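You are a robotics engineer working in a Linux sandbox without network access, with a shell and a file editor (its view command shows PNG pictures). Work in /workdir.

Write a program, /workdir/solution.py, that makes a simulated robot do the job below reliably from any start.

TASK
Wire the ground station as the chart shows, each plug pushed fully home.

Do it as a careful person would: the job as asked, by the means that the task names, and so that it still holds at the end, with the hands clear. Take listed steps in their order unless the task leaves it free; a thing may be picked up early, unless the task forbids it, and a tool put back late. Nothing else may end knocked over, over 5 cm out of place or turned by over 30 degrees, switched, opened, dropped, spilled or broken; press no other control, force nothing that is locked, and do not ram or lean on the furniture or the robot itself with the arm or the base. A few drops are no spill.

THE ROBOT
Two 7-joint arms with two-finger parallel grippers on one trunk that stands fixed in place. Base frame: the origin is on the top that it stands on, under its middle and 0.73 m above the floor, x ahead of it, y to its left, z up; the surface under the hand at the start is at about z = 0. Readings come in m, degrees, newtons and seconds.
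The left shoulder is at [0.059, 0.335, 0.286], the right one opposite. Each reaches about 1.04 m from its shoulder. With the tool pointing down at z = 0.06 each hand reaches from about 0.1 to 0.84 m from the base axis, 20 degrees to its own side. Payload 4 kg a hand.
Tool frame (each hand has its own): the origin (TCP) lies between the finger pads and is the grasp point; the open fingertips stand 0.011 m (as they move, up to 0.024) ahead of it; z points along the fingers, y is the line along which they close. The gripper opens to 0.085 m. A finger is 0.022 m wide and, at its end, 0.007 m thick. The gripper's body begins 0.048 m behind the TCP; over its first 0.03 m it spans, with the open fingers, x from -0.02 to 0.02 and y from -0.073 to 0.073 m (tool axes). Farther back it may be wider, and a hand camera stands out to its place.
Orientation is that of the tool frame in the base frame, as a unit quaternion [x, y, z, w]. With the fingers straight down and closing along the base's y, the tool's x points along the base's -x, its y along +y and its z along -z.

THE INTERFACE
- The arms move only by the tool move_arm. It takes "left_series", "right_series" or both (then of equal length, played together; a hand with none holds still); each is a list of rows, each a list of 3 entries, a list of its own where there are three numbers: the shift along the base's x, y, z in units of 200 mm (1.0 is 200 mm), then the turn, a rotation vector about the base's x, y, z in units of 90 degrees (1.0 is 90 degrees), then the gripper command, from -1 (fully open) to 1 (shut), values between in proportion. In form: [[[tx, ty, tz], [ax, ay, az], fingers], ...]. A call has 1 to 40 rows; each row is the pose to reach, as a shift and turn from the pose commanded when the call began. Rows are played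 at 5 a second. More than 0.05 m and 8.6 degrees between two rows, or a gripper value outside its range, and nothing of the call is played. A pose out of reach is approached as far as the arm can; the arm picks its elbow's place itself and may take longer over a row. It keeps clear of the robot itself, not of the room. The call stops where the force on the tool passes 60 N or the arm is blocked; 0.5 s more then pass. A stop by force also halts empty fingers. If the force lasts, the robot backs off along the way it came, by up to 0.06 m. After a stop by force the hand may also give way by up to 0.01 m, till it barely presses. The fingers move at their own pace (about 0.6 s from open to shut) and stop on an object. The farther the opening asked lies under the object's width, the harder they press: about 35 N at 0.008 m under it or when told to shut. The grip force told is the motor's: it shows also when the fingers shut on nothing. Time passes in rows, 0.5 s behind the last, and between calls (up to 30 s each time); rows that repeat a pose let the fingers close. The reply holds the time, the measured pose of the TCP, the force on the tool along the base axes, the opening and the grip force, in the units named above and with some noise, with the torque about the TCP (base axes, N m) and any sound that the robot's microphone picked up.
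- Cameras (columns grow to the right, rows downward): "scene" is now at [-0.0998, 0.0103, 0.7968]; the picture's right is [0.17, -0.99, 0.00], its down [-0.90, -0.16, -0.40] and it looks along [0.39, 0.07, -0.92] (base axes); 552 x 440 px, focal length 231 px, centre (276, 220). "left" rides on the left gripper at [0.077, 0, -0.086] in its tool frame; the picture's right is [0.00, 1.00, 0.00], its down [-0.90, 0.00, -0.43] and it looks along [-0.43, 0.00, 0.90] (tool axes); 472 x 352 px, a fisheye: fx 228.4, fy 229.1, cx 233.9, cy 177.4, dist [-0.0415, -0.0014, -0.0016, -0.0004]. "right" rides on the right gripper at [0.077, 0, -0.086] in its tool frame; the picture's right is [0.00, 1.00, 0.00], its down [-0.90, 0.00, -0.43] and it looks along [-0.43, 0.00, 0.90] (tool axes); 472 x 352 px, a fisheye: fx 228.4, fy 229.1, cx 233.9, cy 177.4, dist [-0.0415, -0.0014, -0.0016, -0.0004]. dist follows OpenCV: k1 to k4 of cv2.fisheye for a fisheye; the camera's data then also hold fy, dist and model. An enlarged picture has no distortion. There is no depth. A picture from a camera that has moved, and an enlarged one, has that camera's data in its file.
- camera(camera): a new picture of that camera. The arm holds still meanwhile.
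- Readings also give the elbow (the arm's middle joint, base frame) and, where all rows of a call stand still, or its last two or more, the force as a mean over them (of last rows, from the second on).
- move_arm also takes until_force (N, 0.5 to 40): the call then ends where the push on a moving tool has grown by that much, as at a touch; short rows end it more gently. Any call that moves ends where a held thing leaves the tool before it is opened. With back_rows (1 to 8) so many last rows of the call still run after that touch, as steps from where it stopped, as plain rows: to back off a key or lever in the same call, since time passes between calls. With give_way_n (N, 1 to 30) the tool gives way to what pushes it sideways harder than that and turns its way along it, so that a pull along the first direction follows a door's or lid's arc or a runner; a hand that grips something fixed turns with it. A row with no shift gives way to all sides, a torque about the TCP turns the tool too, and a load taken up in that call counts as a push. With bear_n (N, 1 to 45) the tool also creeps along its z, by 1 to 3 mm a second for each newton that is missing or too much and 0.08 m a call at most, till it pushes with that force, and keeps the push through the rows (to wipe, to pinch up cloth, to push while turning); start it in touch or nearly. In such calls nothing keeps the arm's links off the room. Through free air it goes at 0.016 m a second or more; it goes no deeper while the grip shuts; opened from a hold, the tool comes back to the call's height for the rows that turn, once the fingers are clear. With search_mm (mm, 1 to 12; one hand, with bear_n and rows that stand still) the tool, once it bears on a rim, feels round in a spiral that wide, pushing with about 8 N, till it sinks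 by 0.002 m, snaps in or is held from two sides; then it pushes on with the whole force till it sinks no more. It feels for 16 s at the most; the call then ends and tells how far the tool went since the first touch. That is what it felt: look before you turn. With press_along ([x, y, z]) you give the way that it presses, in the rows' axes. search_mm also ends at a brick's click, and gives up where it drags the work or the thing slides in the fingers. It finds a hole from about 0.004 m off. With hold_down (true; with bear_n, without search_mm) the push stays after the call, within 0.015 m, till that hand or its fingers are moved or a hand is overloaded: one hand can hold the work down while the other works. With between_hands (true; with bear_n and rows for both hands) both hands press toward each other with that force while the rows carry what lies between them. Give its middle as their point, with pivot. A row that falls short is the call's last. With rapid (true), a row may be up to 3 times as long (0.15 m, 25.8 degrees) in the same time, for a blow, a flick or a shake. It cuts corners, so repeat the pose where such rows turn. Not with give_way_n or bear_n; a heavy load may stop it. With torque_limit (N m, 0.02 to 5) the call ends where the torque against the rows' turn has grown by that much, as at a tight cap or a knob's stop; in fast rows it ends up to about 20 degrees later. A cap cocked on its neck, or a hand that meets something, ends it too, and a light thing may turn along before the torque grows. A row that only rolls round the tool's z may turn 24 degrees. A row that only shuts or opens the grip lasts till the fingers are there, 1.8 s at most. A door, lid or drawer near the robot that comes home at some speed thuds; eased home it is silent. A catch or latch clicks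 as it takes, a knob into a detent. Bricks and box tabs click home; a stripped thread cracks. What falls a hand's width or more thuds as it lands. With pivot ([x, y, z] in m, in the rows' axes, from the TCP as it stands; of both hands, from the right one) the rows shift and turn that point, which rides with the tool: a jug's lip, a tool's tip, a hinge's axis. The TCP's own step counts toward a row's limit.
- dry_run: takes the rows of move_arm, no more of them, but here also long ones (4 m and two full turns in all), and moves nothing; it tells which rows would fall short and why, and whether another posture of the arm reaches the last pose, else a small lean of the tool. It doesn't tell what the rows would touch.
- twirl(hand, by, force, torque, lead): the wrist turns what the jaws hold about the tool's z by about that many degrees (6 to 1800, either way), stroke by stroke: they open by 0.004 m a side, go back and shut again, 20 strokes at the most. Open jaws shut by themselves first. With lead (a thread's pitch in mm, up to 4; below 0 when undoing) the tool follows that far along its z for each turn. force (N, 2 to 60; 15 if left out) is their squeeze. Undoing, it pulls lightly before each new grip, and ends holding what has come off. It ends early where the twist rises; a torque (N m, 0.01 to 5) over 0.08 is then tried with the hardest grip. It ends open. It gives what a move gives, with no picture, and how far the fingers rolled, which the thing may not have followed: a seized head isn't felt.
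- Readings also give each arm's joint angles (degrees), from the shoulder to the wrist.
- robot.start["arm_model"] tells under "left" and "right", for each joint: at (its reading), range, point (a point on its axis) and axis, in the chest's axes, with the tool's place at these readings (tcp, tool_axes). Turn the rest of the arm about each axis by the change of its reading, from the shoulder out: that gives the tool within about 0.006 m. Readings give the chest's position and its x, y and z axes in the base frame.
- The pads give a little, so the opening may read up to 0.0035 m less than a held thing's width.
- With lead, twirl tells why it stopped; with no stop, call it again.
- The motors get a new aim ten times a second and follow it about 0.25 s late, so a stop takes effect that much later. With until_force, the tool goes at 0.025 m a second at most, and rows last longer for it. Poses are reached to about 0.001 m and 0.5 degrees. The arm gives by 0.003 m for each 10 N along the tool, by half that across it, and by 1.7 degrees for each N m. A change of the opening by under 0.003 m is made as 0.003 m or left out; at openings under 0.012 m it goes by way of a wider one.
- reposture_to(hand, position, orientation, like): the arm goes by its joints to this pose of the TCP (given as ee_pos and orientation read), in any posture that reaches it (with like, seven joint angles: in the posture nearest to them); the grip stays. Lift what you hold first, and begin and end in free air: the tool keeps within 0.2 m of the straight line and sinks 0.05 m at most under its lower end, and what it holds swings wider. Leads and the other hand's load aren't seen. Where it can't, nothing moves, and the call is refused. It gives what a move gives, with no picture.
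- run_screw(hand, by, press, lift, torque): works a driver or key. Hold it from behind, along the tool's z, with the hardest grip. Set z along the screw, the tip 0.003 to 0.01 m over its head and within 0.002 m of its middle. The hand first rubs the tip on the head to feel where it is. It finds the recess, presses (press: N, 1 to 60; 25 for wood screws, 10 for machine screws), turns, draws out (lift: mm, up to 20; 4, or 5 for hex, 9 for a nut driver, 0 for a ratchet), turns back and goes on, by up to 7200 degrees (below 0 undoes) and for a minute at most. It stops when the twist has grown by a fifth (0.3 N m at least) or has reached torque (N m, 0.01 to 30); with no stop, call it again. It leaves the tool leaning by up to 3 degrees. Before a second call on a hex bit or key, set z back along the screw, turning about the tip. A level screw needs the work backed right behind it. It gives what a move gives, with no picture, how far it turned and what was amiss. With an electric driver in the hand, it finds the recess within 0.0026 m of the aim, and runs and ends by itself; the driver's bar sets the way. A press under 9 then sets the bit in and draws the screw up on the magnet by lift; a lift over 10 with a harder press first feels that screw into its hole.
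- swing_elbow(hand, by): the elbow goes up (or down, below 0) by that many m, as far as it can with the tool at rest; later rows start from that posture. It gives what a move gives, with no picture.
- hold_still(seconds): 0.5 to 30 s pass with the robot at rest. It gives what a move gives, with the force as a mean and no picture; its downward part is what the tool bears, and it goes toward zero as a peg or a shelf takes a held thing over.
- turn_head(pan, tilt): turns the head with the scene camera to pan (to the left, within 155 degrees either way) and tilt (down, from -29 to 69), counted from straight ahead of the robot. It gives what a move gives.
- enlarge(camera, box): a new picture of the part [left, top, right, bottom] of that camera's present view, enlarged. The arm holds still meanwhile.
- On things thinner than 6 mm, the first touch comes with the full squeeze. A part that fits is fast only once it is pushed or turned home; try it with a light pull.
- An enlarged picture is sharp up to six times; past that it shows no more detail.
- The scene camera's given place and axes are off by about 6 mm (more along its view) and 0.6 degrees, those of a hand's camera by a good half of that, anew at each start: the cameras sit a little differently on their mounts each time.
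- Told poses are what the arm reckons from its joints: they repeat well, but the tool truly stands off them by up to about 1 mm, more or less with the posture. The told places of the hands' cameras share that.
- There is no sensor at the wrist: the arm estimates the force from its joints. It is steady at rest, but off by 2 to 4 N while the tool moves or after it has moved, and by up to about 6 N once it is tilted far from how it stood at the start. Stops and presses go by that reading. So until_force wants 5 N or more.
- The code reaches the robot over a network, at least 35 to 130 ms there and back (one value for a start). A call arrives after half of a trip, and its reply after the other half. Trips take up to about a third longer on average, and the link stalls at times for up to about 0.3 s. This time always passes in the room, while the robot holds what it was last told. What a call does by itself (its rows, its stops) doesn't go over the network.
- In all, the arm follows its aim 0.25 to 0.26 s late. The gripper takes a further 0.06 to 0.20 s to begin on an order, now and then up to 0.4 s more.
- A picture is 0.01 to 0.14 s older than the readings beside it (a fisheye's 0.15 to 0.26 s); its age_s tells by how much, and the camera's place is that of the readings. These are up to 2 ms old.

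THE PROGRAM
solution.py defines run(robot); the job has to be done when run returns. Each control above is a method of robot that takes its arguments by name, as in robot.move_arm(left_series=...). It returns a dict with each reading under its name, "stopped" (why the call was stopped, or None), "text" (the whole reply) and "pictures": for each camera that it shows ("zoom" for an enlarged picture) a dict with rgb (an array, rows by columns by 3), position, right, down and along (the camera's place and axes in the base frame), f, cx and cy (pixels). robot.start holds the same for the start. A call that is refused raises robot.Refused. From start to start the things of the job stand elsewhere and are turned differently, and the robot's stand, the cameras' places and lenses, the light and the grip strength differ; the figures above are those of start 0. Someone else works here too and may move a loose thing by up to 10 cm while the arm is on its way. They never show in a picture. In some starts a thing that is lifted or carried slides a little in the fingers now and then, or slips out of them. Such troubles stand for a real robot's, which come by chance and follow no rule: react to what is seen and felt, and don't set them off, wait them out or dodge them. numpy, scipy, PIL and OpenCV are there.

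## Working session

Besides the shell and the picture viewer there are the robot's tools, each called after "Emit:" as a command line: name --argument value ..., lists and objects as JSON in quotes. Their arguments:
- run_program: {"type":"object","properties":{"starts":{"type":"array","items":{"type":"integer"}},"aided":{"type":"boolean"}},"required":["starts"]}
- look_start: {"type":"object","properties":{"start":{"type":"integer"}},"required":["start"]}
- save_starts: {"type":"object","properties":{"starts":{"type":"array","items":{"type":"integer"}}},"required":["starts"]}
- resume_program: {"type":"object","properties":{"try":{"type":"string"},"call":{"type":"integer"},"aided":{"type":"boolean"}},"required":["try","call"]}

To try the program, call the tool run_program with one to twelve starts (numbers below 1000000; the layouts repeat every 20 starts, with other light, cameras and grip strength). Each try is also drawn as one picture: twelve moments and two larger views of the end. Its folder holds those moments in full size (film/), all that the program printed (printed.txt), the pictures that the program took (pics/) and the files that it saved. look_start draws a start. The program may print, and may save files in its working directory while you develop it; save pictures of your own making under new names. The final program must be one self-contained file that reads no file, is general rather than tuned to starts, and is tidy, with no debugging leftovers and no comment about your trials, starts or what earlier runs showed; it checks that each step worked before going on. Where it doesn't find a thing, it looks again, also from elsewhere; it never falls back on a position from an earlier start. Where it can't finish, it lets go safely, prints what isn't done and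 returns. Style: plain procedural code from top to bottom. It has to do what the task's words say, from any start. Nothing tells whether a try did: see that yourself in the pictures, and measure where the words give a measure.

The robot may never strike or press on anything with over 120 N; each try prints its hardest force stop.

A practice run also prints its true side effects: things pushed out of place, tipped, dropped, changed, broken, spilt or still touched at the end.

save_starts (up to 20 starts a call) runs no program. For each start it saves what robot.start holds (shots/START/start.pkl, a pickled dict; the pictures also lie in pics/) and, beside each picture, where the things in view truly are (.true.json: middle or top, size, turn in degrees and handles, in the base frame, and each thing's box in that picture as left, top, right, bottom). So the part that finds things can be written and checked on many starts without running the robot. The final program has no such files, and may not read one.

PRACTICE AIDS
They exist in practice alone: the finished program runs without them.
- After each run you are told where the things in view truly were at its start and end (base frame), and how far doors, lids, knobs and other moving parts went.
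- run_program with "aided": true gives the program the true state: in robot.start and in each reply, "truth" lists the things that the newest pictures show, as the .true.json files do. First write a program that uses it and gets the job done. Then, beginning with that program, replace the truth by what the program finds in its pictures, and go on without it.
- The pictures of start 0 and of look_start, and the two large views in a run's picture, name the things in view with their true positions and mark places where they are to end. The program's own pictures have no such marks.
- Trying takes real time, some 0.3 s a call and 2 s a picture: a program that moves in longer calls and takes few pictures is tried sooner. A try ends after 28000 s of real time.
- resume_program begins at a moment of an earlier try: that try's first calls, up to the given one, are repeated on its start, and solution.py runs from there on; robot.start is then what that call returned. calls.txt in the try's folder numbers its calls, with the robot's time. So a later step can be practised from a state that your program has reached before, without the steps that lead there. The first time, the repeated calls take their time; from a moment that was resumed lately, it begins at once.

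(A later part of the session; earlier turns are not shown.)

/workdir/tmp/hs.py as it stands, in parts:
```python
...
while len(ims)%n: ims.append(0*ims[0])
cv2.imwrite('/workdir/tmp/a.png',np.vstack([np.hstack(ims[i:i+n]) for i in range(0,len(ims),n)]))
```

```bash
            if wanted is not None and wanted not in sockets and (len(sockets) == 2 or wanted in filled_sockets(bot)):
                strays.append({'lead': lead, 'plug': plug, 'cost': -2 * len(sockets) - (wanted in filled_sockets(bot))})
    return cheapest_first(strays)


def possible_steps(bot):
    """The steps worth taking, the most pressing first."""
    partners = {a: b for pair in bot['pairs'] for a, b in (pair, pair[::-1])}
    for stray in stray_plugs(bot, partners):
        yield from shifting_steps(bot, stray['lead'], stray['plug'])
    for lead in bot['leads']:
        for plug in lead['ends']:
            if plug['socket'] is not None and plug['socket'] not in bot['home']:
                yield from plugging_steps(bot, lead, plug, plug['socket'])
    for lead in bot['leads']:
        sockets = sockets_of(lead)
        if len(sockets) == 1 and partners[sockets[0]] not in filled_sockets(bot):
            plug = next(end for end in lead['ends'] if end['socket'] is None)
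            steps = plugging_steps(bot, lead, plug, partners[sockets[0]])
            yield from (step for step in steps if step['grasp']['cost'] < 1.1 + 0.3 * bot['idle'])
            yield from shifting_steps(bot, lead, plug, partners[sockets[0]])
            yield from steps
    loose = [lead for lead in bot['leads'] if not sockets_of(lead)]
    free = [pair for pair in bot['pairs'] if not filled_sockets(bot) & set(pair)]
    steps = cheapest_first(step for lead in loose for pair in free if SOCKET_COLOURS[pair[0]] == lead['ends'][0]['colour']
                           for step in opening_steps(bot, lead, pair))
    cramped = [(lead, plug) for lead in loose for plug in lead['ends'] if bot['idle'] < 8 and plug['score'] and is_cramped(bot, plug)]
    if len(cramped) == 1:
        yield from (step for step in steps if step['plug'] is cramped[0][1] and step['grasp']['cost'] < 1.1)
    for lead, plug in sorted(cramped, key=lambda item: -to_station(bot['station'], item[1]['centre'])[0]):
        yield from shifting_steps(bot, lead, plug)
    yield from (step for step in steps if step['grasp']['cost'] < 1.6 + 0.3 * bot['idle'])
    yield from cheapest_first(step for lead in loose for plug in lead['ends'] for step in shifting_steps(bot, lead, plug))
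    yield from steps


def step_poses(bot, step):
    """The poses of a step from the hand's present place to the end."""
    pose = grasp_pose(step['grasp'])
    way = way_over(present_pose(bot, step['grasp']['hand']), drawn_back(pose, HOVER)) + [pose, drawn_back(pose, 0.02)]
    if step['socket'] is None:
        return way + [step['target']]
    before, home = (socket_pose(bot, step['grasp']['hand'], step['socket'], gap, hold_of(pose, step['plug'])) for gap in (LOOK_GAP, -0.02))
    return way + way_over(pose, before, CARRY_HEIGHT) + [home]


def next_step(bot):
    """The most pressing step that the arm can reach through, or None."""
    refused = []
    for step in possible_steps(bot):
        hand, poses = step['grasp']['hand'], step_poses(bot, step)
        ends = np.r_[SIDES[hand], poses[3][:4], poses[-1][:4]]
        if not any(np.linalg.norm(ends - other) < 0.01 for other in refused):
            if in_reach(bot, hand, poses):
                return step
            refused.append(ends)
    return None
E
cat > dev/p8_act.py <<'E'


# ---------------------------------------------------------------- taking, shifting and plugging in

def sight_plug(bot, hand, plug):
    """The plug as the hand camera finds it near its expected place, or None."""
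    view = close_view(bot, hand, plug['centre'], plug['heading'], 0.045)
    seen = fit_plug(view, plug['colour'], plug['centre'], plug['heading'] + np.radians(np.arange(-12, 13, 4)), 0.01)
    seen = fit_plug(view, plug['colour'], seen['centre'], seen['heading'] + np.radians(np.arange(-3, 3.1, 1)), 0.002)
    return seen if seen['score'] > 0.45 else None


def sight_grasp(bot, step):
    """Corrects the step's grasp by the hand camera. Tells whether the lead still lies there."""
    grasp, plug = step['grasp'], step['plug']
    if grasp['run'] is None:
        seen = sight_plug(bot, grasp['hand'], plug)
        if seen is not None:
            grasp.update(point=body_grasp(seen)['point'], heading=grasp['heading'] + wrap(seen['heading'] - plug['heading']))
            plug.update(centre=seen['centre'], heading=seen['heading'])
        return seen is not None
    view = close_view(bot, grasp['hand'], grasp['point'], grasp['heading'], 0.045)
    middles = grasp['point'] + np.outer(np.arange(-0.005, 0.0051, 0.0005), heading_vector(grasp['heading'] + np.pi / 2))
    points = middles[:, None] + np.outer(np.linspace(-0.008, 0.008, 9), heading_vector(grasp['heading']))
    tint = ndimage.gaussian_filter1d(view_values(view, view['maps'][plug['colour']], points).mean(1), 2)
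    grasp['point'] = middles[tint.argmax()]
    return tint.max() > 0.5


def sight_hold(bot, hand, colour, hold):
    """How the plug now sits in the fingers, by where its cord, boot and body end in the picture, or None."""
    now, step = present_pose(bot, hand), 0.0002
    turn, pivot = turn_of(now), held_point(hold, -GRASP_BACK)
    picture = hand_picture(bot, hand, now[:3] + turn.apply(pivot), 0.032)
    eye = turn.inv().apply(picture['position'] - now[:3])
    x, y = np.meshgrid(np.arange(-0.05, 0.04, step), np.linspace(-0.001, 0.001, 5))
    rgb = resample([picture], now[:3] + np.stack([x, y, 0 * x + pivot[2]], -1) @ turn.as_matrix().T)[0]
    changes = -ndimage.gaussian_filter1d(colour_maps(rgb)[colour].mean(0), 2.5, order=1)
    slide, pitch = (grid.ravel() for grid in np.meshgrid(np.arange(-0.008, 0.008, 0.0001), np.radians(np.arange(-30, 30.1, 0.5))))
    holds = {'centre': pivot + np.outer(slide, [1, 0, 0]), 'pitch': pitch}
    scores = 0
    for along, above, change in PLUG_EDGES:
        rays = held_point(holds, along + GRASP_BACK, above) - eye
        scores = scores + change * np.interp(eye[0] + rays[:, 0] * (pivot[2] - eye[2]) / rays[:, 2], x[0], changes)
    best = scores.argmax()
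    if scores[best] < 0.2:
        return None
    return {'centre': held_point(holds, GRASP_BACK)[best], 'pitch': pitch[best], 'slide': slide[best]}


def holds_body(bot, hand):
    return 0.0095 < bot['readings'][hand + '_gripper_width'] < 0.0145


def let_go(bot, hand, opening=NARROW_OPENING):
    """Opens the fingers and draws them off what they held."""
    set_fingers(bot, hand, opening)
    return arrive(bot, hand, [drawn_back(present_pose(bot, hand), HOVER)], 0.02, 0.004)


def take(bot, step):
    """Comes over the grasp, looks again, goes down and shuts. Tells whether the fingers hold what they should."""
    grasp, hand = step['grasp'], step['grasp']['hand']
    aim_fingers(bot, hand, grasp['opening'])
    if not arrive(bot, hand, way_over(present_pose(bot, hand), drawn_back(grasp_pose(grasp), HOVER))) or not sight_grasp(bot, step):
        return False
    pose = grasp_pose(grasp)
    if not arrive(bot, hand, [drawn_back(pose, 0.016)], 0.02, 0.0018):
        return False
    move(bot, hand, [pose], 0.004, until_force=8)
    if present_pose(bot, hand)[2] < pose[2] + 0.003:
        width = set_fingers(bot, hand, 0.0)
        if holds_body(bot, hand) if grasp['run'] is None else width < 0.006:
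            return True
    let_go(bot, hand, grasp['opening'])
    return False


def put_down(bot, hand, way, target, opening):
    """Carries what is held along the way to just over the target, lowers it to the table and lets go."""
    carried = arrive(bot, hand, way + [drawn_back(target, 0.018)], 0.02, 0.004)
    if carried:
        move(bot, hand, [drawn_back(target, 0.002)], 0.004, until_force=8)
    elif bot['readings'][hand + '_gripper_width'] > 0.002:
        move(bot, hand, [at_height(present_pose(bot, hand), target[2] + 0.002)], 0.005, until_force=8)
    let_go(bot, hand, opening + 0.004)
    return carried


def draw_out(bot, hand, socket, hold):
    return arrive(bot, hand, [socket_pose(bot, hand, socket, LOOK_GAP, hold)], 0.005, 0.004)


def shift(bot, step):
    """Brings what is held to the step's target: low over the table, or out of its socket and over the other leads."""
    hand, target, plug = step['grasp']['hand'], step['target'], step['plug']
    if plug['socket'] is None:
        way = [drawn_back(present_pose(bot, hand), 0.018)]
    elif draw_out(bot, hand, plug['socket'], hold_of(present_pose(bot, hand), plug)):
        way = way_over(present_pose(bot, hand), target, CARRY_HEIGHT)[:2]
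    else:
        let_go(bot, hand)
        return False
    return put_down(bot, hand, way, target, step['grasp']['opening'])


def lay_aside(bot, step, hold):
    """Lays the held plug on a free place near the hand, to be taken anew."""
    hand = step['grasp']['hand']
    now = present_pose(bot, hand)
    step['plug'].update(centre=now[:3] + turn_of(now).apply(hold['centre']), heading=now[3], socket=None)
    best = next(iter(resting_places(bot, step['lead'], step['plug'], [hand])), None)
    if best is None:
        best = {'shift': (BODY_SIDE - step['plug']['centre'][2]) * UP - 0.05 * heading_vector(bot['station']['yaw']), 'turn': 0.0}
    step['plug'].update(centre=step['plug']['centre'] + best['shift'], heading=now[3] + best['turn'])
    target = make_pose(now[:3] + best['shift'], now[3] + best['turn'], now[4:])
    put_down(bot, hand, way_over(now, target, CARRY_HEIGHT)[:2], target, NARROW_OPENING)


def push_home(bot, hand, socket, hold, search):
    """Pushes the held plug in, with search after feeling for the hole. Tells whether it went all the way."""
    ahead, seat = heading_vector(bot['stations'][hand]['yaw']), socket_pose(bot, hand, socket, 0.0, hold)
    replies = [move(bot, hand, [shifted(seat, 0.02 * ahead)], 0.003, until_force=7 if search else 20)]
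    if search:
        still = [[[0, 0, 0], [0, 0, 0], bot['fingers'][hand]]] * 3
        replies.append(play(bot, hand, still, bear_n=20, search_mm=5, press_along=ahead.tolist()))
    if search or (not snapped(replies) and (seat - present_pose(bot, hand))[:3] @ ahead < 0.008):
        replies.append(move(bot, hand, [shifted(present_pose(bot, hand), 0.028 * ahead)], 0.003, until_force=10 if snapped(replies) else 30))
    return snapped(replies) or (seat - present_pose(bot, hand))[:3] @ ahead < 0.002


def snapped(replies):
    return any('snap' in str(reply.get('heard')) for reply in replies)


def bring_in(bot, step, hold):
    """Carries the held plug to the step's socket and pushes it in, unless it has come to sit askew in the fingers."""
    hand, socket, colour = step['grasp']['hand'], step['socket'], step['plug']['colour']
    if not arrive(bot, hand, way_over(present_pose(bot, hand), socket_pose(bot, hand, socket, LOOK_GAP, hold), CARRY_HEIGHT), 0.03, 0.004):
        return False
    leeway = 1 + 0.5 * bot['missed'].count((hand, socket))
    for search in (False, True):
        seen = sight_hold(bot, hand, colour, hold) if holds_body(bot, hand) else None
        if seen is None or abs(seen['pitch']) > 0.14 * leeway or abs(seen['slide']) > 0.003 * leeway:
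            return False
        if not arrive(bot, hand, [socket_pose(bot, hand, socket, PIN_LENGTHS[colour] + 0.005, seen)], 0.01):
            return False
        if push_home(bot, hand, socket, seen, search):
            return True
        draw_out(bot, hand, socket, seen)
    return False


def check_seat(bot, hand, socket):
    """Looks with a hand that hovers over a socket whether its plug is fully home, and notes it."""
    station = bot['stations'][hand]
    seen = sight_plug(bot, hand, seated_plug(station, socket))
    bot['home'].discard(socket)
    if seen is not None and to_station(station, seen['centre'])[0] > -BODY_END - 0.0022:
        bot['home'].add(socket)


def plug_in(bot, step):
    """Puts the held plug into the step's socket or, failing that, on the table. Tells whether it is home."""
    hand, socket, plug = step['grasp']['hand'], step['socket'], step['plug']
    hold = hold_of(present_pose(bot, hand), plug)
    if plug['socket'] == socket:
        push_home(bot, hand, socket, hold, False)
    if plug['socket'] == socket or bring_in(bot, step, hold):
        plug.update(seated_plug(bot['station'], socket))
        let_go(bot, hand)
        check_seat(bot, hand, socket)
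    elif holds_body(bot, hand):
        lay_aside(bot, step, hold)
    else:
        let_go(bot, hand)
    if socket not in bot['home']:
        bot['missed'].append((hand, socket))
    return socket in bot['home']
E
cat > dev/p9_main.py <<'E'


# ---------------------------------------------------------------- the job

def get_ready(bot):
    """Finds the station, reads the chart and sets the cameras right. Gives what is amiss, or None."""
    bot['station'] = locate_station(bot)
    if bot['station'] is None:
        return 'The station was not found.'
    for hand in HANDS:
        choose_wrist(bot, hand)
        park(bot, hand)
    bot['pairs'] = look_at_chart(bot)
    if bot['pairs'] is None:
        return 'The chart could not be read.'
    face_leads(bot)
    for hand in HANDS:
        station = measure_station(bot, hand) if correct_hand_camera(bot, hand) else None
        if station is not None:
            bot['stations'][hand] = station
    if not bot['stations']:
        return 'Neither hand camera found the sockets.'
    station = next(iter(bot['stations'].values()))
    correct_head_camera(bot, station)
    bot['station'] = station
    return None


def missing_pairs(bot):
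    wired = [sockets_of(lead) for lead in bot['leads']]
    return [pair for pair in bot['pairs'] if pair not in wired or not set(pair) <= bot['home']]


def check_all_seats(bot):
    """Goes along the sockets once more, in case a plug has been drawn out by later work."""
    for socket in range(len(SOCKET_V)):
        pose = drawn_back(seat_pose(bot, socket), HOVER)
        for hand in sorted(bot['stations'], key=lambda hand: strain(bot, hand, pose)):
            park(bot, other_hand(hand))
            way = way_over(present_pose(bot, hand), pose, pose[2])
            if in_reach(bot, hand, way) and arrive(bot, hand, way):
                check_seat(bot, hand, socket)
                break


def wire_up(bot):
    """Looks and takes one step at a time, until all is wired or nothing helps any more."""
    for _ in range(70):
        look_at_leads(bot)
        if not missing_pairs(bot):
            check_all_seats(bot)
        if not missing_pairs(bot) or bot['idle'] > 16:
            return
        step = next_step(bot)
        bot['idle'] += 1
        if step is None:
            face_leads(bot, 15 * (-1) ** bot['idle'])
        elif not take(bot, step):
            bot['failed'].append(step['grasp'])
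        elif step['socket'] is None:
            shift(bot, step)
        elif plug_in(bot, step):
            bot['idle'] = 0


def run(robot):
    bot = {'robot': robot, 'readings': dict(robot.start), 'fingers': dict.fromkeys(HANDS, -1.0),
           'flipped': {hand: robot.start[hand + '_joint angles'][5] < 0 for hand in HANDS},
           'errors': {camera: np.zeros(6) for camera in HANDS + ('scene',)},
           'stations': {}, 'leads': [], 'home': set(), 'failed': [], 'missed': [], 'idle': 0}
    amiss = get_ready(bot)
    if amiss:
        print(amiss, 'Nothing is wired.')
        return
    wire_up(bot)
    for hand in HANDS:
        park(bot, hand)
    for a, b in missing_pairs(bot):
        print(f'Not done: the {COLOUR_NAMES[SOCKET_COLOURS[a]]} lead between sockets {a + 1} and {b + 1} from the left.')
    if not missing_pairs(bot):
        print('All leads are wired as the chart shows, and every plug is home.')
E
python - <<'E'
def sub(f, a, b):
    s = open(f).read(); assert s.count(a) == 1, (f, a, s.count(a)); open(f, 'w').write(s.replace(a, b))
p1, p4, p5, p6 = ['/workdir/dev/' + f for f in ['p1_basic.py', 'p4_motion.py', 'p5_cameras.py', 'p6_survey.py']]
sub(p1, "TRAVEL_HEIGHT, CARRY_HEIGHT, HOVER = 0.13, 0.105, 0.055", "TRAVEL_HEIGHT, CARRY_HEIGHT, HOVER, LOOK_GAP = 0.13, 0.105, 0.055, 0.035")
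sub(p4, "def make_pose(", "def other_hand(hand):\n    return HANDS[hand == HANDS[0]]\n\n\ndef make_pose(")
sub(p5, "def socket_place(", '''def close_view(bot, hand, point, heading, radius):
    """A top view of the point's surroundings from the hand camera."""
    corner = point + 1.35 * radius * (heading_vector(heading) + heading_vector(heading + np.pi / 2))
    return top_view([hand_picture(bot, hand, point, radius)], corner, heading, (300, 300), 0.009 * radius)


def socket_place(''')
sub(p6, '''def seated_plugs(view, station):
    plugs = []
    for socket, colour in enumerate(SOCKET_COLOURS):
        home = to_base(station, -BODY_END, SOCKET_V[socket], SOCKET_Z)
        plug = fit_plug(view, colour, home, [station['yaw']], 0.007)
''', '''def seated_plug(station, socket):
    """A plug that is home in that socket."""
    return {'centre': to_base(station, -BODY_END, SOCKET_V[socket], SOCKET_Z), 'heading': station['yaw'],
            'colour': SOCKET_COLOURS[socket], 'socket': socket}


def seated_plugs(view, station):
    plugs = []
    for socket, colour in enumerate(SOCKET_COLOURS):
        plug = fit_plug(view, colour, seated_plug(station, socket)['centre'], [station['yaw']], 0.007)
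''')
x = '/workdir/dev/devextra.py'
sub(x, "take shift plug_in push_home sight_plug see_hold'", "take shift plug_in push_home lay_aside plugs_from_above check_all_seats'")
sub(x, "1000 * p.get('gap', 0)", "-1000 * (uv[0] + 0.013)")
sub(x, " + ' c%.0f' % l['cost'] for l", " for l")
sub(x, "    fs = g['fit_station']", '''    sh = g['sight_hold']
    def sight_hold(bot, hand, colour, hold):
        r = sh(bot, hand, colour, hold)
        log('HOLD', 'prior', (hold['centre'] * 1000).round(1), r and ((r['centre'] * 1000).round(1), 'pitch %.1f slide %.1f' % (np.degrees(r['pitch']), r['slide'] * 1000)))
        return r
    g['sight_hold'] = sight_hold
    sp = g['sight_plug']
    def sight_plug(bot, hand, plug):
        r = sp(bot, hand, plug); st = bot['stations'][hand]
        log('SIGHT', hand[0], 'S%s' % plug['socket'] if plug['socket'] is not None else '', r and 'd %s turn %.0f score %.2f' % (((g['to_station'](st, r['centre']) - g['to_station'](st, plug['centre'])) * 1000).round(1), np.degrees(g['wrap'](r['heading'] - plug['heading'])), r['score']))
        return r
    g['sight_plug'] = sight_plug
    fs = g['fit_station']''')
E
cd /workdir && python dev/build.py dev && cat > dev/t4.py <<'E'
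"""sight_hold on stored in-hand pictures"""
import sys, glob, pickle; sys.path.insert(0,'/workdir/dev')
import core; from core import *
for f in sorted(sum([glob.glob('/workdir/runs/%s*/*hand.pkl' % r) for r in sys.argv[1:]], [])):
    d = pickle.load(open(f, 'rb'))
    if d['radius'] not in (0.026, 0.032) or not d['truth']: continue
    core.hand_picture = lambda *a: d['picture']; core.present_pose = lambda *a: d['pose']
    c = int(d['truth'][0] == 'v'); t = turn_of(d['pose']).inv().apply(d['truth'][1] - d['pose'][:3]) * 1000
    r = sight_hold(None, 'left', c, {'centre': np.array([-0.005, 0, 0.0202]), 'pitch': 0.0})
    print(f[14:-9], c, t.round(1), d['truth'][2] - 90, r and ((r['centre'] * 1000).round(1), np.degrees(r['pitch']).round(1)))
E
python dev/t4.py 013
```

```text
013_start0/063 0 [-4.1  0.3 21. ] 0 (array([-2.5,  0. , 20.3]), np.float64(-1.0))
013_start0/082 0 [-4.7  0.4 20.1] 0 (array([-3.8,  0. , 20.3]), np.float64(-0.5))
013_start0/100 1 [-6.4  0.4 19.5] 1 (array([-3.5,  0. , 20.1]), np.float64(0.5))
013_start0/118 1 [-9.3  0.4 21.7] 17 (array([-3.3,  0. , 18.9]), np.float64(13.0))
013_start0/136 1 [-7.2  0.7 20.8] 3 (array([-3.7,  0. , 19.9]), np.float64(3.0))
013_start0/168 0 [-5.1  0.4 19.6] 0 (array([-5.2,  0. , 20.2]), np.float64(0.0))
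013_start0/198 0 [-4.4 -0.4 19.7] 0 (array([-4.2,  0. , 20.2]), np.float64(0.0))
013_start0/228 0 [-5.7  0.3 20.7] 0 (array([-4.3,  0. , 20.3]), np.float64(-0.5))
013_start0/261 0 [-4.2 -0.5 22.2] 0 (array([-1.3,  0. , 20.5]), np.float64(-2.5))
013_start0/279 0 [-5.4 -0.2 20.7] 0 (array([-3.2,  0. , 20.3]), np.float64(-1.0))
013_start0/297 0 [-5.3  0.4 19.3] 0 (array([-5.4,  0. , 20.1]), np.float64(1.0))
013_start0/314 1 [-8.3 -0.2 20.1] 0 (array([-5.8,  0. , 20.3]), np.float64(-0.5))
013_start0/347 1 [-6.7  0.5 19.5] 0 (array([-3.4,  0. , 20.3]), np.float64(-1.0))
```

Emit:
run_program --starts '[2,3]' --aided true

```text
start 2: the program ran to its end; ended at 1065 s after 559 calls; force stops 0; side effects: none; picture: runs/015_start2/film.png
truly, at the start (base frame, m): power lead middle [0.308, -0.128, 0.003]; power plug middle [0.258, 0.088, 0.006], turned -72.0 degrees; power plug middle [0.359, -0.343, 0.006], turned -64.0 degrees; video lead middle [0.392, 0.106, 0.003]; video plug middle [0.447, 0.317, 0.006], turned -116.0 degrees; video plug middle [0.337, -0.104, 0.006], turned -97.0 degrees; power lead middle [0.328, -0.044, 0.003]; power plug middle [0.343, 0.177, 0.006], turned 28.0 degrees; power plug middle [0.31, -0.264, 0.006], turned -95.0 degrees; video lead middle [0.411, 0.056, 0.004]; video plug middle [0.356, 0.271, 0.006], turned -18.0 degrees; video plug middle [0.441, -0.165, 0.006], turned -85.0 degrees; power lead middle [0.435, -0.124, 0.003]; power plug middle [0.447, 0.097, 0.006], turned -80.0 degrees; power plug middle [0.426, -0.344, 0.006], turned -78.0 degrees; wiring chart middle [0.648, 0.031, 0.133], turned -87.0 degrees
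truly, at the end (base frame, m): power lead middle [0.356, -0.019, 0.021]; power plug middle [0.46, 0.095, 0.042], turned 164.0 degrees; power plug middle [0.46, -0.121, 0.043], turned 1.0 degrees; video lead middle [0.405, 0.094, 0.015]; video plug middle [0.334, 0.204, 0.009], turned 41.0 degrees; video plug middle [0.462, 0.147, 0.042], turned 94.0 degrees; power lead middle [0.39, 0.094, 0.017]; power plug middle [0.46, 0.262, 0.042], turned -7.0 degrees; power plug middle [0.46, -0.068, 0.042], turned -78.0 degrees; video lead middle [0.369, 0.015, 0.02]; video plug middle [0.354, 0.097, 0.008], turned -65.0 degrees; video plug middle [0.376, -0.122, 0.006], turned 165.0 degrees; power lead middle [0.374, -0.107, 0.017]; power plug middle [0.46, -0.016, 0.042], turned 87.0 degrees; power plug middle [0.46, -0.245, 0.042], turned -20.0 degrees; scrap tray middle [0.388, -0.46, 0.012], turned -90.0 degrees
Not done: the video lead between sockets 2 and 3 from the left.
Not done: the video lead between sockets 5 and 9 from the left.

start 3: the program ran to its end; ended at 788 s after 552 calls; force stops 0; side effects: none; picture: runs/015_start3/film.png
truly, at the start (base frame, m): power lead middle [0.214, 0.198, 0.003]; power plug middle [0.328, 0.388, 0.006], turned -100.0 degrees; power plug middle [0.101, 0.008, 0.006], turned -82.0 degrees; video lead middle [0.375, 0.33, 0.003]; video plug middle [0.53, 0.491, 0.006], turned -128.0 degrees; video plug middle [0.22, 0.169, 0.006], turned -122.0 degrees; power lead middle [0.483, 0.216, 0.003]; power plug middle [0.642, 0.37, 0.006], turned -115.0 degrees; power plug middle [0.323, 0.063, 0.006], turned -97.0 degrees; video lead middle [0.347, 0.181, 0.004]; video plug middle [0.502, 0.334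, 0.006], turned -167.0 degrees; video plug middle [0.18, 0.037, 0.006], turned -164.0 degrees; power lead middle [0.382, 0.225, 0.003]; power plug middle [0.512, 0.404, 0.006], turned -107.0 degrees; power plug middle [0.254, 0.046, 0.006], turned -90.0 degrees; wiring chart middle [0.578, 0.018, 0.133], turned -133.0 degrees
truly, at the end (base frame, m): power lead middle [0.214, 0.198, 0.003]; power plug middle [0.328, 0.388, 0.006], turned -100.0 degrees; power plug middle [0.101, 0.008, 0.006], turned -82.0 degrees; video lead middle [0.392, 0.315, 0.003]; video plug middle [0.529, 0.484, 0.006], turned -132.0 degrees; video plug middle [0.223, 0.172, 0.006], turned -130.0 degrees; power lead middle [0.388, 0.201, 0.023]; power plug middle [0.499, 0.201, 0.042], turned 142.0 degrees; power plug middle [0.346, 0.049, 0.042], turned -136.0 degrees; video lead middle [0.53, 0.357, 0.031]; video plug middle [0.528, 0.335, 0.007], turned -97.0 degrees; video plug middle [0.536, 0.237, 0.042], turned -143.0 degrees; power lead middle [0.456, 0.253, 0.02]; power plug middle [0.617, 0.32, 0.042], turned -136.0 degrees; power plug middle [0.381, 0.088, 0.041], turned -164.0 degrees; scrap tray middle [0.055, -0.14, 0.012], turned -135.0 degrees
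Not done: the video lead between sockets 2 and 3 from the left.
Not done: the video lead between sockets 5 and 9 from the left.
Not done: the power lead between sockets 6 and 10 from the left.
```

```bash
cd /workdir; ls runs | tail -3; for r in runs/015*; do echo $r; grep -E "STEP|HOLD|SIGHT . S|Error|File|real time" $r/log.txt | sed -E 's/  +/ /g; s/array//g' | cut -c1-150; done
```

```text
014_start0
015_start2
015_start3
runs/015_start2
 43 50.8 STEP R (-25,86,85;0.81) left tips 7.5 open 21 lean 25 run None to [-176. 61.] cost 2.06 3.9s
 59 79.9 STEP Y (-26,304,87;0.77) right tips 7.5 open 21 lean 25 run None to [-156. 218.] cost 3.03 6.0s
 72 107.5 STEP R (-45,-341,-90;0.76) right tips 1.8 open 21 lean 0 run None to [ -85. -295.] cost 0.70 6.0s
 87 138.9 STEP Y (-56,-161,-64;0.72) right tips 0.8 open 14 lean 0 run 0.054 to [-128. -64.] cost 1.67 4.6s
 102 164.8 STEP Y (-18,303,76;0.75) right tips 8.7 open 21 lean 30 run None to [-171. 217.] cost 3.09 5.3s
 115 197.0 STEP R (-84,-300,-97;0.78) right tips 1.8 open 21 lean 0 run None to 9 cost 1.82 3.2s
 122 215.0 HOLD prior [-6.5 0. 20.1] (([-5. , 0. , 19.8]), 'pitch 2.5 slide 1.5')
 127 221.9 SIGHT r S9 d [ 0.4 -0.4] turn 0 score 0.75
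 132 226.3 STEP R (-182,94,91;0.82) right tips 1.8 open 21 lean 0 run None to 5 cost 1.06 5.9s
 139 249.1 HOLD prior [-5.4 0. 20.5] (([-5.9, 0. , 20.2]), 'pitch 3.0 slide -0.5')
 144 256.0 SIGHT r S5 d [-0. 0.4] turn 0 score 0.77
 148 260.4 STEP Y (-115,267,115;0.77) left tips 1.8 open 21 lean 0 run None to 4 cost 1.82 3.5s
 155 280.1 HOLD prior [-5.7 0. 20. ] (([-7.1, 0. , 19.9]), 'pitch 1.0 slide -1.4')
 160 287.0 SIGHT l S4 d [ 0.4 -0.4] turn 0 score 0.74
 165 294.2 STEP Y (-104,-197,-79;0.76) right tips 1.8 open 21 lean 0 run None to 8 cost 0.00 3.9s
 172 313.4 HOLD prior [-6. -0. 20.5] (([-4.4, 0. , 20.3]), 'pitch 1.5 slide 1.6')
 176 318.6 HOLD prior [-6. -0. 20.5] (([-4.1, 0. , 20.2]), 'pitch 2.0 slide 1.9')
 183 330.0 SIGHT r S8 d [ 0. -0.4] turn 0 score 0.81
 187 334.3 STEP Y (-137,-145,-144;0.75) right tips 1.8 open 21 lean 0 run None to 2 cost 2.02 3.5s
 194 354.7 HOLD prior [-6.6 -0. 20. ] (([-5.9, 0. , 19.6]), 'pitch 4.0 slide 0.7')
 200 364.5 SIGHT r S2 d [-0.4 0. ] turn 2 score 0.79
 210 387.7 STEP Y S8(1.9,0.63) right tips 37.8 open 21 lean 0 run None to [ -81. -160.] cost 0.39 0.3s
 212 391.8 SIGHT r S8 d [ 1.2 -2.4] turn 0 score 0.78
 225 411.7 STEP R (-163,-272,-96;0.80) right tips 1.8 open 21 lean 0 run None to 6 cost 2.63 3.2s
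 232 429.7 HOLD prior [-5.6 -0. 20.3] (([-3.3, 0. , 20.2]), 'pitch 1.5 slide 2.3')
 237 436.8 SIGHT r S6 d [0.4 0. ] turn 0 score 0.76
 242 442.3 STEP R (-124,162,66;0.75) left tips 0.8 open 14 lean 0 run 0.042 to [-129. 154.] cost 1.00 3.1s
 256 469.0 STEP R (-100,201,57;0.77) left tips 1.8 open 21 lean 0 run None to 0 cost 0.00 3.4s
 263 486.8 HOLD prior [-5.8 -0. 19.9] (([-6.4, -0. , 20. ]), 'pitch -1.0 slide -0.6')
 268 494.0 SIGHT l S0 d [ 0.4 -0.4] turn 0 score 0.79
 274 500.4 STEP R (-114,-350,-77;0.74) right tips 1.8 open 21 lean 0 run None to 7 cost 2.53 3.9s
 281 517.9 HOLD prior [-5.9 -0. 20.6] (([-3.7, 0. , 20.3]), 'pitch 2.5 slide 2.2')
 286 524.8 SIGHT r S7 d [0.4 0. ] turn 0 score 0.76
 292 530.4 STEP R (-214,102,63;0.82) right tips 1.8 open 21 lean 0 run None to 3 cost 0.09 4.0s
 299 549.7 HOLD prior [-5.7 0. 20.4] (([-5.4, 0. , 20.2]), 'pitch 2.0 slide 0.3')
 304 556.8 SIGHT r S3 d [-0.4 0.4] turn 0 score 0.72
 308 561.8 STEP Y (-165,218,123;0.78) left tips 1.8 open 21 lean 0 run None to [-162. 173.] cost 0.26 3.1s
 322 587.9 STEP Y (-163,181,140;0.77) left tips 1.8 open 21 lean 0 run None to [-158. 218.] cost 0.20 3.4s
 336 613.7 STEP Y (-163,220,123;0.77) left tips 1.8 open 21 lean 0 run None to [-160. 175.] cost 0.24 3.7s
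 350 640.0 STEP Y (-162,186,140;0.77) left tips 1.8 open 21 lean 0 run None to [-157. 143.] cost 0.20 3.2s
 364 665.6 STEP Y (-159,148,155;0.77) left tips 1.8 open 21 lean 0 run None to [-154. 186.] cost 0.20 3.7s
 378 691.1 STEP Y (-155,190,151;0.78) left tips 1.8 open 21 lean 0 run None to [-150. 228.] cost 0.20 4.7s
 392 717.9 STEP Y (-152,229,125;0.77) left tips 1.8 open 21 lean 0 run None to [-149. 185.] cost 0.20 4.2s
 406 745.1 STEP Y (-148,191,140;0.78) left tips 1.8 open 21 lean 0 run None to [-143. 228.] cost 0.20 3.9s
 420 771.4 STEP Y (-145,229,127;0.75) left tips 1.8 open 21 lean 0 run None to [-141. 185.] cost 0.20 3.7s
 434 797.0 STEP Y (-142,192,138;0.78) left tips 1.8 open 21 lean 0 run None to [-138. 229.] cost 0.20 3.0s
 448 823.3 STEP Y (-138,230,125;0.77) left tips 1.8 open 21 lean 0 run None to [-135. 186.] cost 0.20 3.4s
 462 849.9 STEP Y S4(1.0,0.55) left tips 37.8 open 21 lean 0 run None to [-140. 96.] cost 0.67 3.3s
 464 859.8 SIGHT l S4 d [ 2. -1.6] turn 0 score 0.78
 483 900.1 STEP Y (-138,189,138;0.76) left tips 1.8 open 21 lean 0 run None to 4 cost 1.79 0.5s
 499 939.1 STEP Y (-123,89,25;0.69) right tips 1.8 open 21 lean 0 run None to 8 cost 2.38 0.6s
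 516 974.8 STEP Y (-136,192,136;0.74) left tips 1.8 open 21 lean 0 run None to 4 cost 1.81 0.7s
 534 1009.5 STEP Y (-123,87,25;0.68) right tips 1.8 open 21 lean 0 run None to 8 cost 1.80 0.3s
 549 1046.6 STEP Y (-122,87,27;0.69) right tips 1.8 open 21 lean 0 run None to 8 cost 2.37 0.5s
 559 1064.7 real time 1385
runs/015_start3
 53 56.7 STEP R (-30,306,89;0.80) left tips 6.0 open 21 lean 19 run None to [-98. 260.] cost 0.98 2.9s
 71 79.8 STEP R (-37,-165,-96;0.82) right tips 6.0 open 21 lean 19 run None to [-105. -140.] cost 1.91 5.3s
 88 107.1 STEP R (-93,276,113;0.82) left tips 1.8 open 21 lean 0 run None to 3 cost 1.04 3.1s
 95 125.9 HOLD prior [-6.4 0. 19.8] (([-6.8, 0. , 19.6]), 'pitch 1.5 slide -0.4')
 100 132.9 SIGHT l S3 d [ 0.8 -0. ] turn 0 score 0.81
 108 137.3 STEP R (-109,-183,-141;0.81) left tips 4.5 open 17 lean 0 run None to 7 cost 0.30 2.6s
 115 160.4 HOLD prior [-6.1 -0. 22.8] (([-7. , -0. , 22.7]), 'pitch 1.0 slide -0.9')
 120 167.8 SIGHT l S7 d [0.4 0.4] turn 0 score 0.84
 129 173.8 STEP Y (-102,179,98;0.78) left tips 1.8 open 21 lean 0 run None to 1 cost 1.84 2.1s
 136 190.2 HOLD prior [-5.9 0. 20.1] (([-4.9, 0. , 20. ]), 'pitch 0.5 slide 1.0')
 140 195.4 HOLD prior [-5.9 0. 20.1] (([-5.1, 0. , 20. ]), 'pitch 0.5 slide 0.8')
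 147 207.5 SIGHT l S1 d [ 0.4 -0. ] turn 0 score 0.85
 156 213.3 STEP Y (-124,-171,-84;0.80) left tips 1.8 open 21 lean 0 run None to 2 cost 0.00 2.3s
 163 232.3 HOLD prior [-5.9 -0. 20.6] (([-5.8, 0. , 20.4]), 'pitch 1.5 slide 0.1')
 168 239.5 SIGHT l S2 d [0.4 0.4] turn 0 score 0.82
 177 245.9 STEP R (-75,-195,-90;0.85) left tips 1.8 open 21 lean 0 run None to 6 cost 1.86 2.2s
 184 266.1 HOLD prior [-5.8 -0. 20.7] (([-7.3, -0. , 20.6]), 'pitch 1.0 slide -1.5')
 189 273.4 SIGHT l S6 d [-0.4 -0. ] turn 0 score 0.82
 198 279.8 STEP R (-155,227,112;0.73) left tips 0.8 open 14 lean 0 run 0.018000000000000002 to [-122. 158.] cost 0.86 2.4s
 215 301.4 STEP R (-157,234,100;0.81) left tips 1.8 open 21 lean 0 run None to 0 cost 0.00 1.7s
 222 317.4 HOLD prior [-6. -0. 20.] (([-5.6, 0. , 19.9]), 'pitch 1.0 slide 0.4')
 227 324.5 SIGHT l S0 d [0.4 0.4] turn 0 score 0.83
 236 330.2 STEP Y S1(-0.0,0.75) left tips 37.8 open 21 lean 0 run None to [-139. 199.] cost 0.60 1.6s
 238 337.8 SIGHT l S1 d [0.4 0.4] turn -1 score 0.82
 259 371.1 STEP Y (-178,220,168;0.00) left tips 0.8 open 14 lean 0 run 0.018000000000000002 to [-198. 212.] cost 0.92 0.6s
 277 395.2 STEP Y (-177,216,170;0.00) left tips 0.8 open 14 lean 0 run 0.018000000000000002 to [-197. 211.] cost 0.92 0.4s
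 300 428.3 STEP R (-153,265,51;0.73) left tips 1.8 open 21 lean 0 run None to 0 cost 0.00 0.2s
 307 439.5 HOLD prior [-5.4 0. 19.9] (([-4.9, 0. , 20.1]), 'pitch -2.0 slide 0.5')
 312 446.6 SIGHT l S0 d [ 0.4 -0. ] turn 0 score 0.82
 320 451.0 STEP Y (-20,115,-47;0.55) left tips 0.8 open 14 lean 0 run 0.042 to [-185. 43.] cost 1.80 2.8s
 338 480.5 STEP Y (-157,12,-69;0.78) left tips 1.8 open 21 lean 0 run None to 2 cost 1.84 2.4s
 345 499.5 HOLD prior [-6.3 -0. 19.7] (([-6.5, -0. , 19.6]), 'pitch 1.0 slide -0.2')
 350 507.0 SIGHT l S2 d [-0.4 0.8] turn 0 score 0.80
 359 513.4 STEP Y (-167,166,-60;0.62) left tips 0.8 open 14 lean 0 run 0.078 to [-99. 303.] cost 1.41 2.2s
 369 524.3 STEP Y (-167,166,-60;0.62) left tips 4.5 open 21 lean 0 run None to 1 cost 0.20 1.6s
 385 548.4 STEP Y (-165,169,-51;0.61) left tips 0.8 open 14 lean 0 run 0.054 to [-80. 283.] cost 1.36 2.2s
 402 570.8 STEP Y (-83,203,-141;0.65) left tips 0.8 open 14 lean 0 run 0.114 to [-248. 354.] cost 2.64 2.2s
 413 590.0 STEP Y (-84,203,-144;0.64) left tips 0.8 open 14 lean 0 run 0.114 to [-246. 351.] cost 2.55 2.4s
 424 607.4 STEP Y (-83,203,-141;0.64) left tips 0.8 open 14 lean 0 run 0.138 to [-261. 368.] cost 2.80 2.5s
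 435 621.9 STEP Y (-83,203,-141;0.64) left tips 0.8 open 14 lean 0 run 0.114 to [-247. 353.] cost 2.64 2.4s
 446 639.4 STEP Y (-84,203,-144;0.64) left tips 0.8 open 14 lean 0 run 0.126 to [-254. 362.] cost 2.63 2.0s
 457 655.4 STEP Y (-83,203,-141;0.64) left tips 0.8 open 14 lean 0 run 0.078 to [-117. 354.] cost 2.86 2.4s
 468 671.1 STEP Y (-83,203,-141;0.64) left tips 0.8 open 14 lean 0 run 0.114 to [-249. 356.] cost 2.64 2.2s
 479 689.5 STEP Y (-83,203,-141;0.64) left tips 0.8 open 14 lean 0 run 0.138 to [-267. 367.] cost 2.80 2.7s
 489 701.5 STEP Y (-83,203,-141;0.65) left tips 0.8 open 14 lean 0 run 0.078 to [-121. 355.] cost 2.86 2.4s
 500 717.1 STEP Y (-83,203,-141;0.64) left tips 0.8 open 14 lean 0 run 0.15 to [-271. 363.] cost 2.88 2.8s
 510 728.0 STEP Y (-83,203,-141;0.65) left tips 0.8 open 14 lean 0 run 0.114 to [-247. 353.] cost 2.64 2.2s
 521 745.4 STEP Y (-83,203,-141;0.64) left tips 0.8 open 14 lean 0 run 0.114 to [-246. 351.] cost 2.94 2.0s
 531 756.3 STEP Y (-83,203,-141;0.65) left tips 0.8 open 14 lean 0 run 0.126 to [-254. 364.] cost 2.72 2.1s
 542 772.9 STEP Y (-83,203,-141;0.64) left tips 0.8 open 14 lean 0 run 0.078 to [-121. 355.] cost 2.86 2.3s
 552 787.4 real time 1065
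```

```bash
cd /workdir; cat > dev/looks.py <<'E'
"""looks.py run call call ...: sheet of the look pictures of a run (all if no calls are named)"""
import sys, glob, cv2, numpy as np
num = lambda f: int(f.rsplit('/', 1)[1].split('_')[0])
fs = sorted(glob.glob(f'/workdir/runs/{sys.argv[1]}*/*look.png'), key=lambda f: (f.rsplit('/', 1)[0], num(f)))
if len(sys.argv) > 2: fs = [min(fs, key=lambda f: abs(num(f) - int(c))) for c in sys.argv[2:]]
n = 3 if len(fs) > 8 else 2 if len(fs) > 1 else 1
k = {3: 0.7, 2: 1.0, 1: 2.0}[n]
ims = []
for f in fs:
    im = cv2.imread(f); im = cv2.resize(im[60:440, 50:880], None, fx=k, fy=k, interpolation=cv2.INTER_AREA if k < 1 else cv2.INTER_CUBIC)
    cv2.putText(im, f.split('/')[-2][4:] + ':' + str(num(f)), (5, im.shape[0] - 8), 0, 0.6, (255, 255, 255), 2); ims.append(im)
while len(ims) % n: ims.append(0 * ims[0])
cv2.imwrite('/workdir/tmp/a.png', np.vstack([np.hstack(ims[i:i + n]) for i in range(0, len(ims), n)]))
E
python dev/looks.py 015_start2 42 114 147 186 209 224 307 482; cp tmp/a.png tmp/b.png; python dev/looks.py 015_start3 128 176 214 235 258 299 358 412
```

```text
(no output)
```

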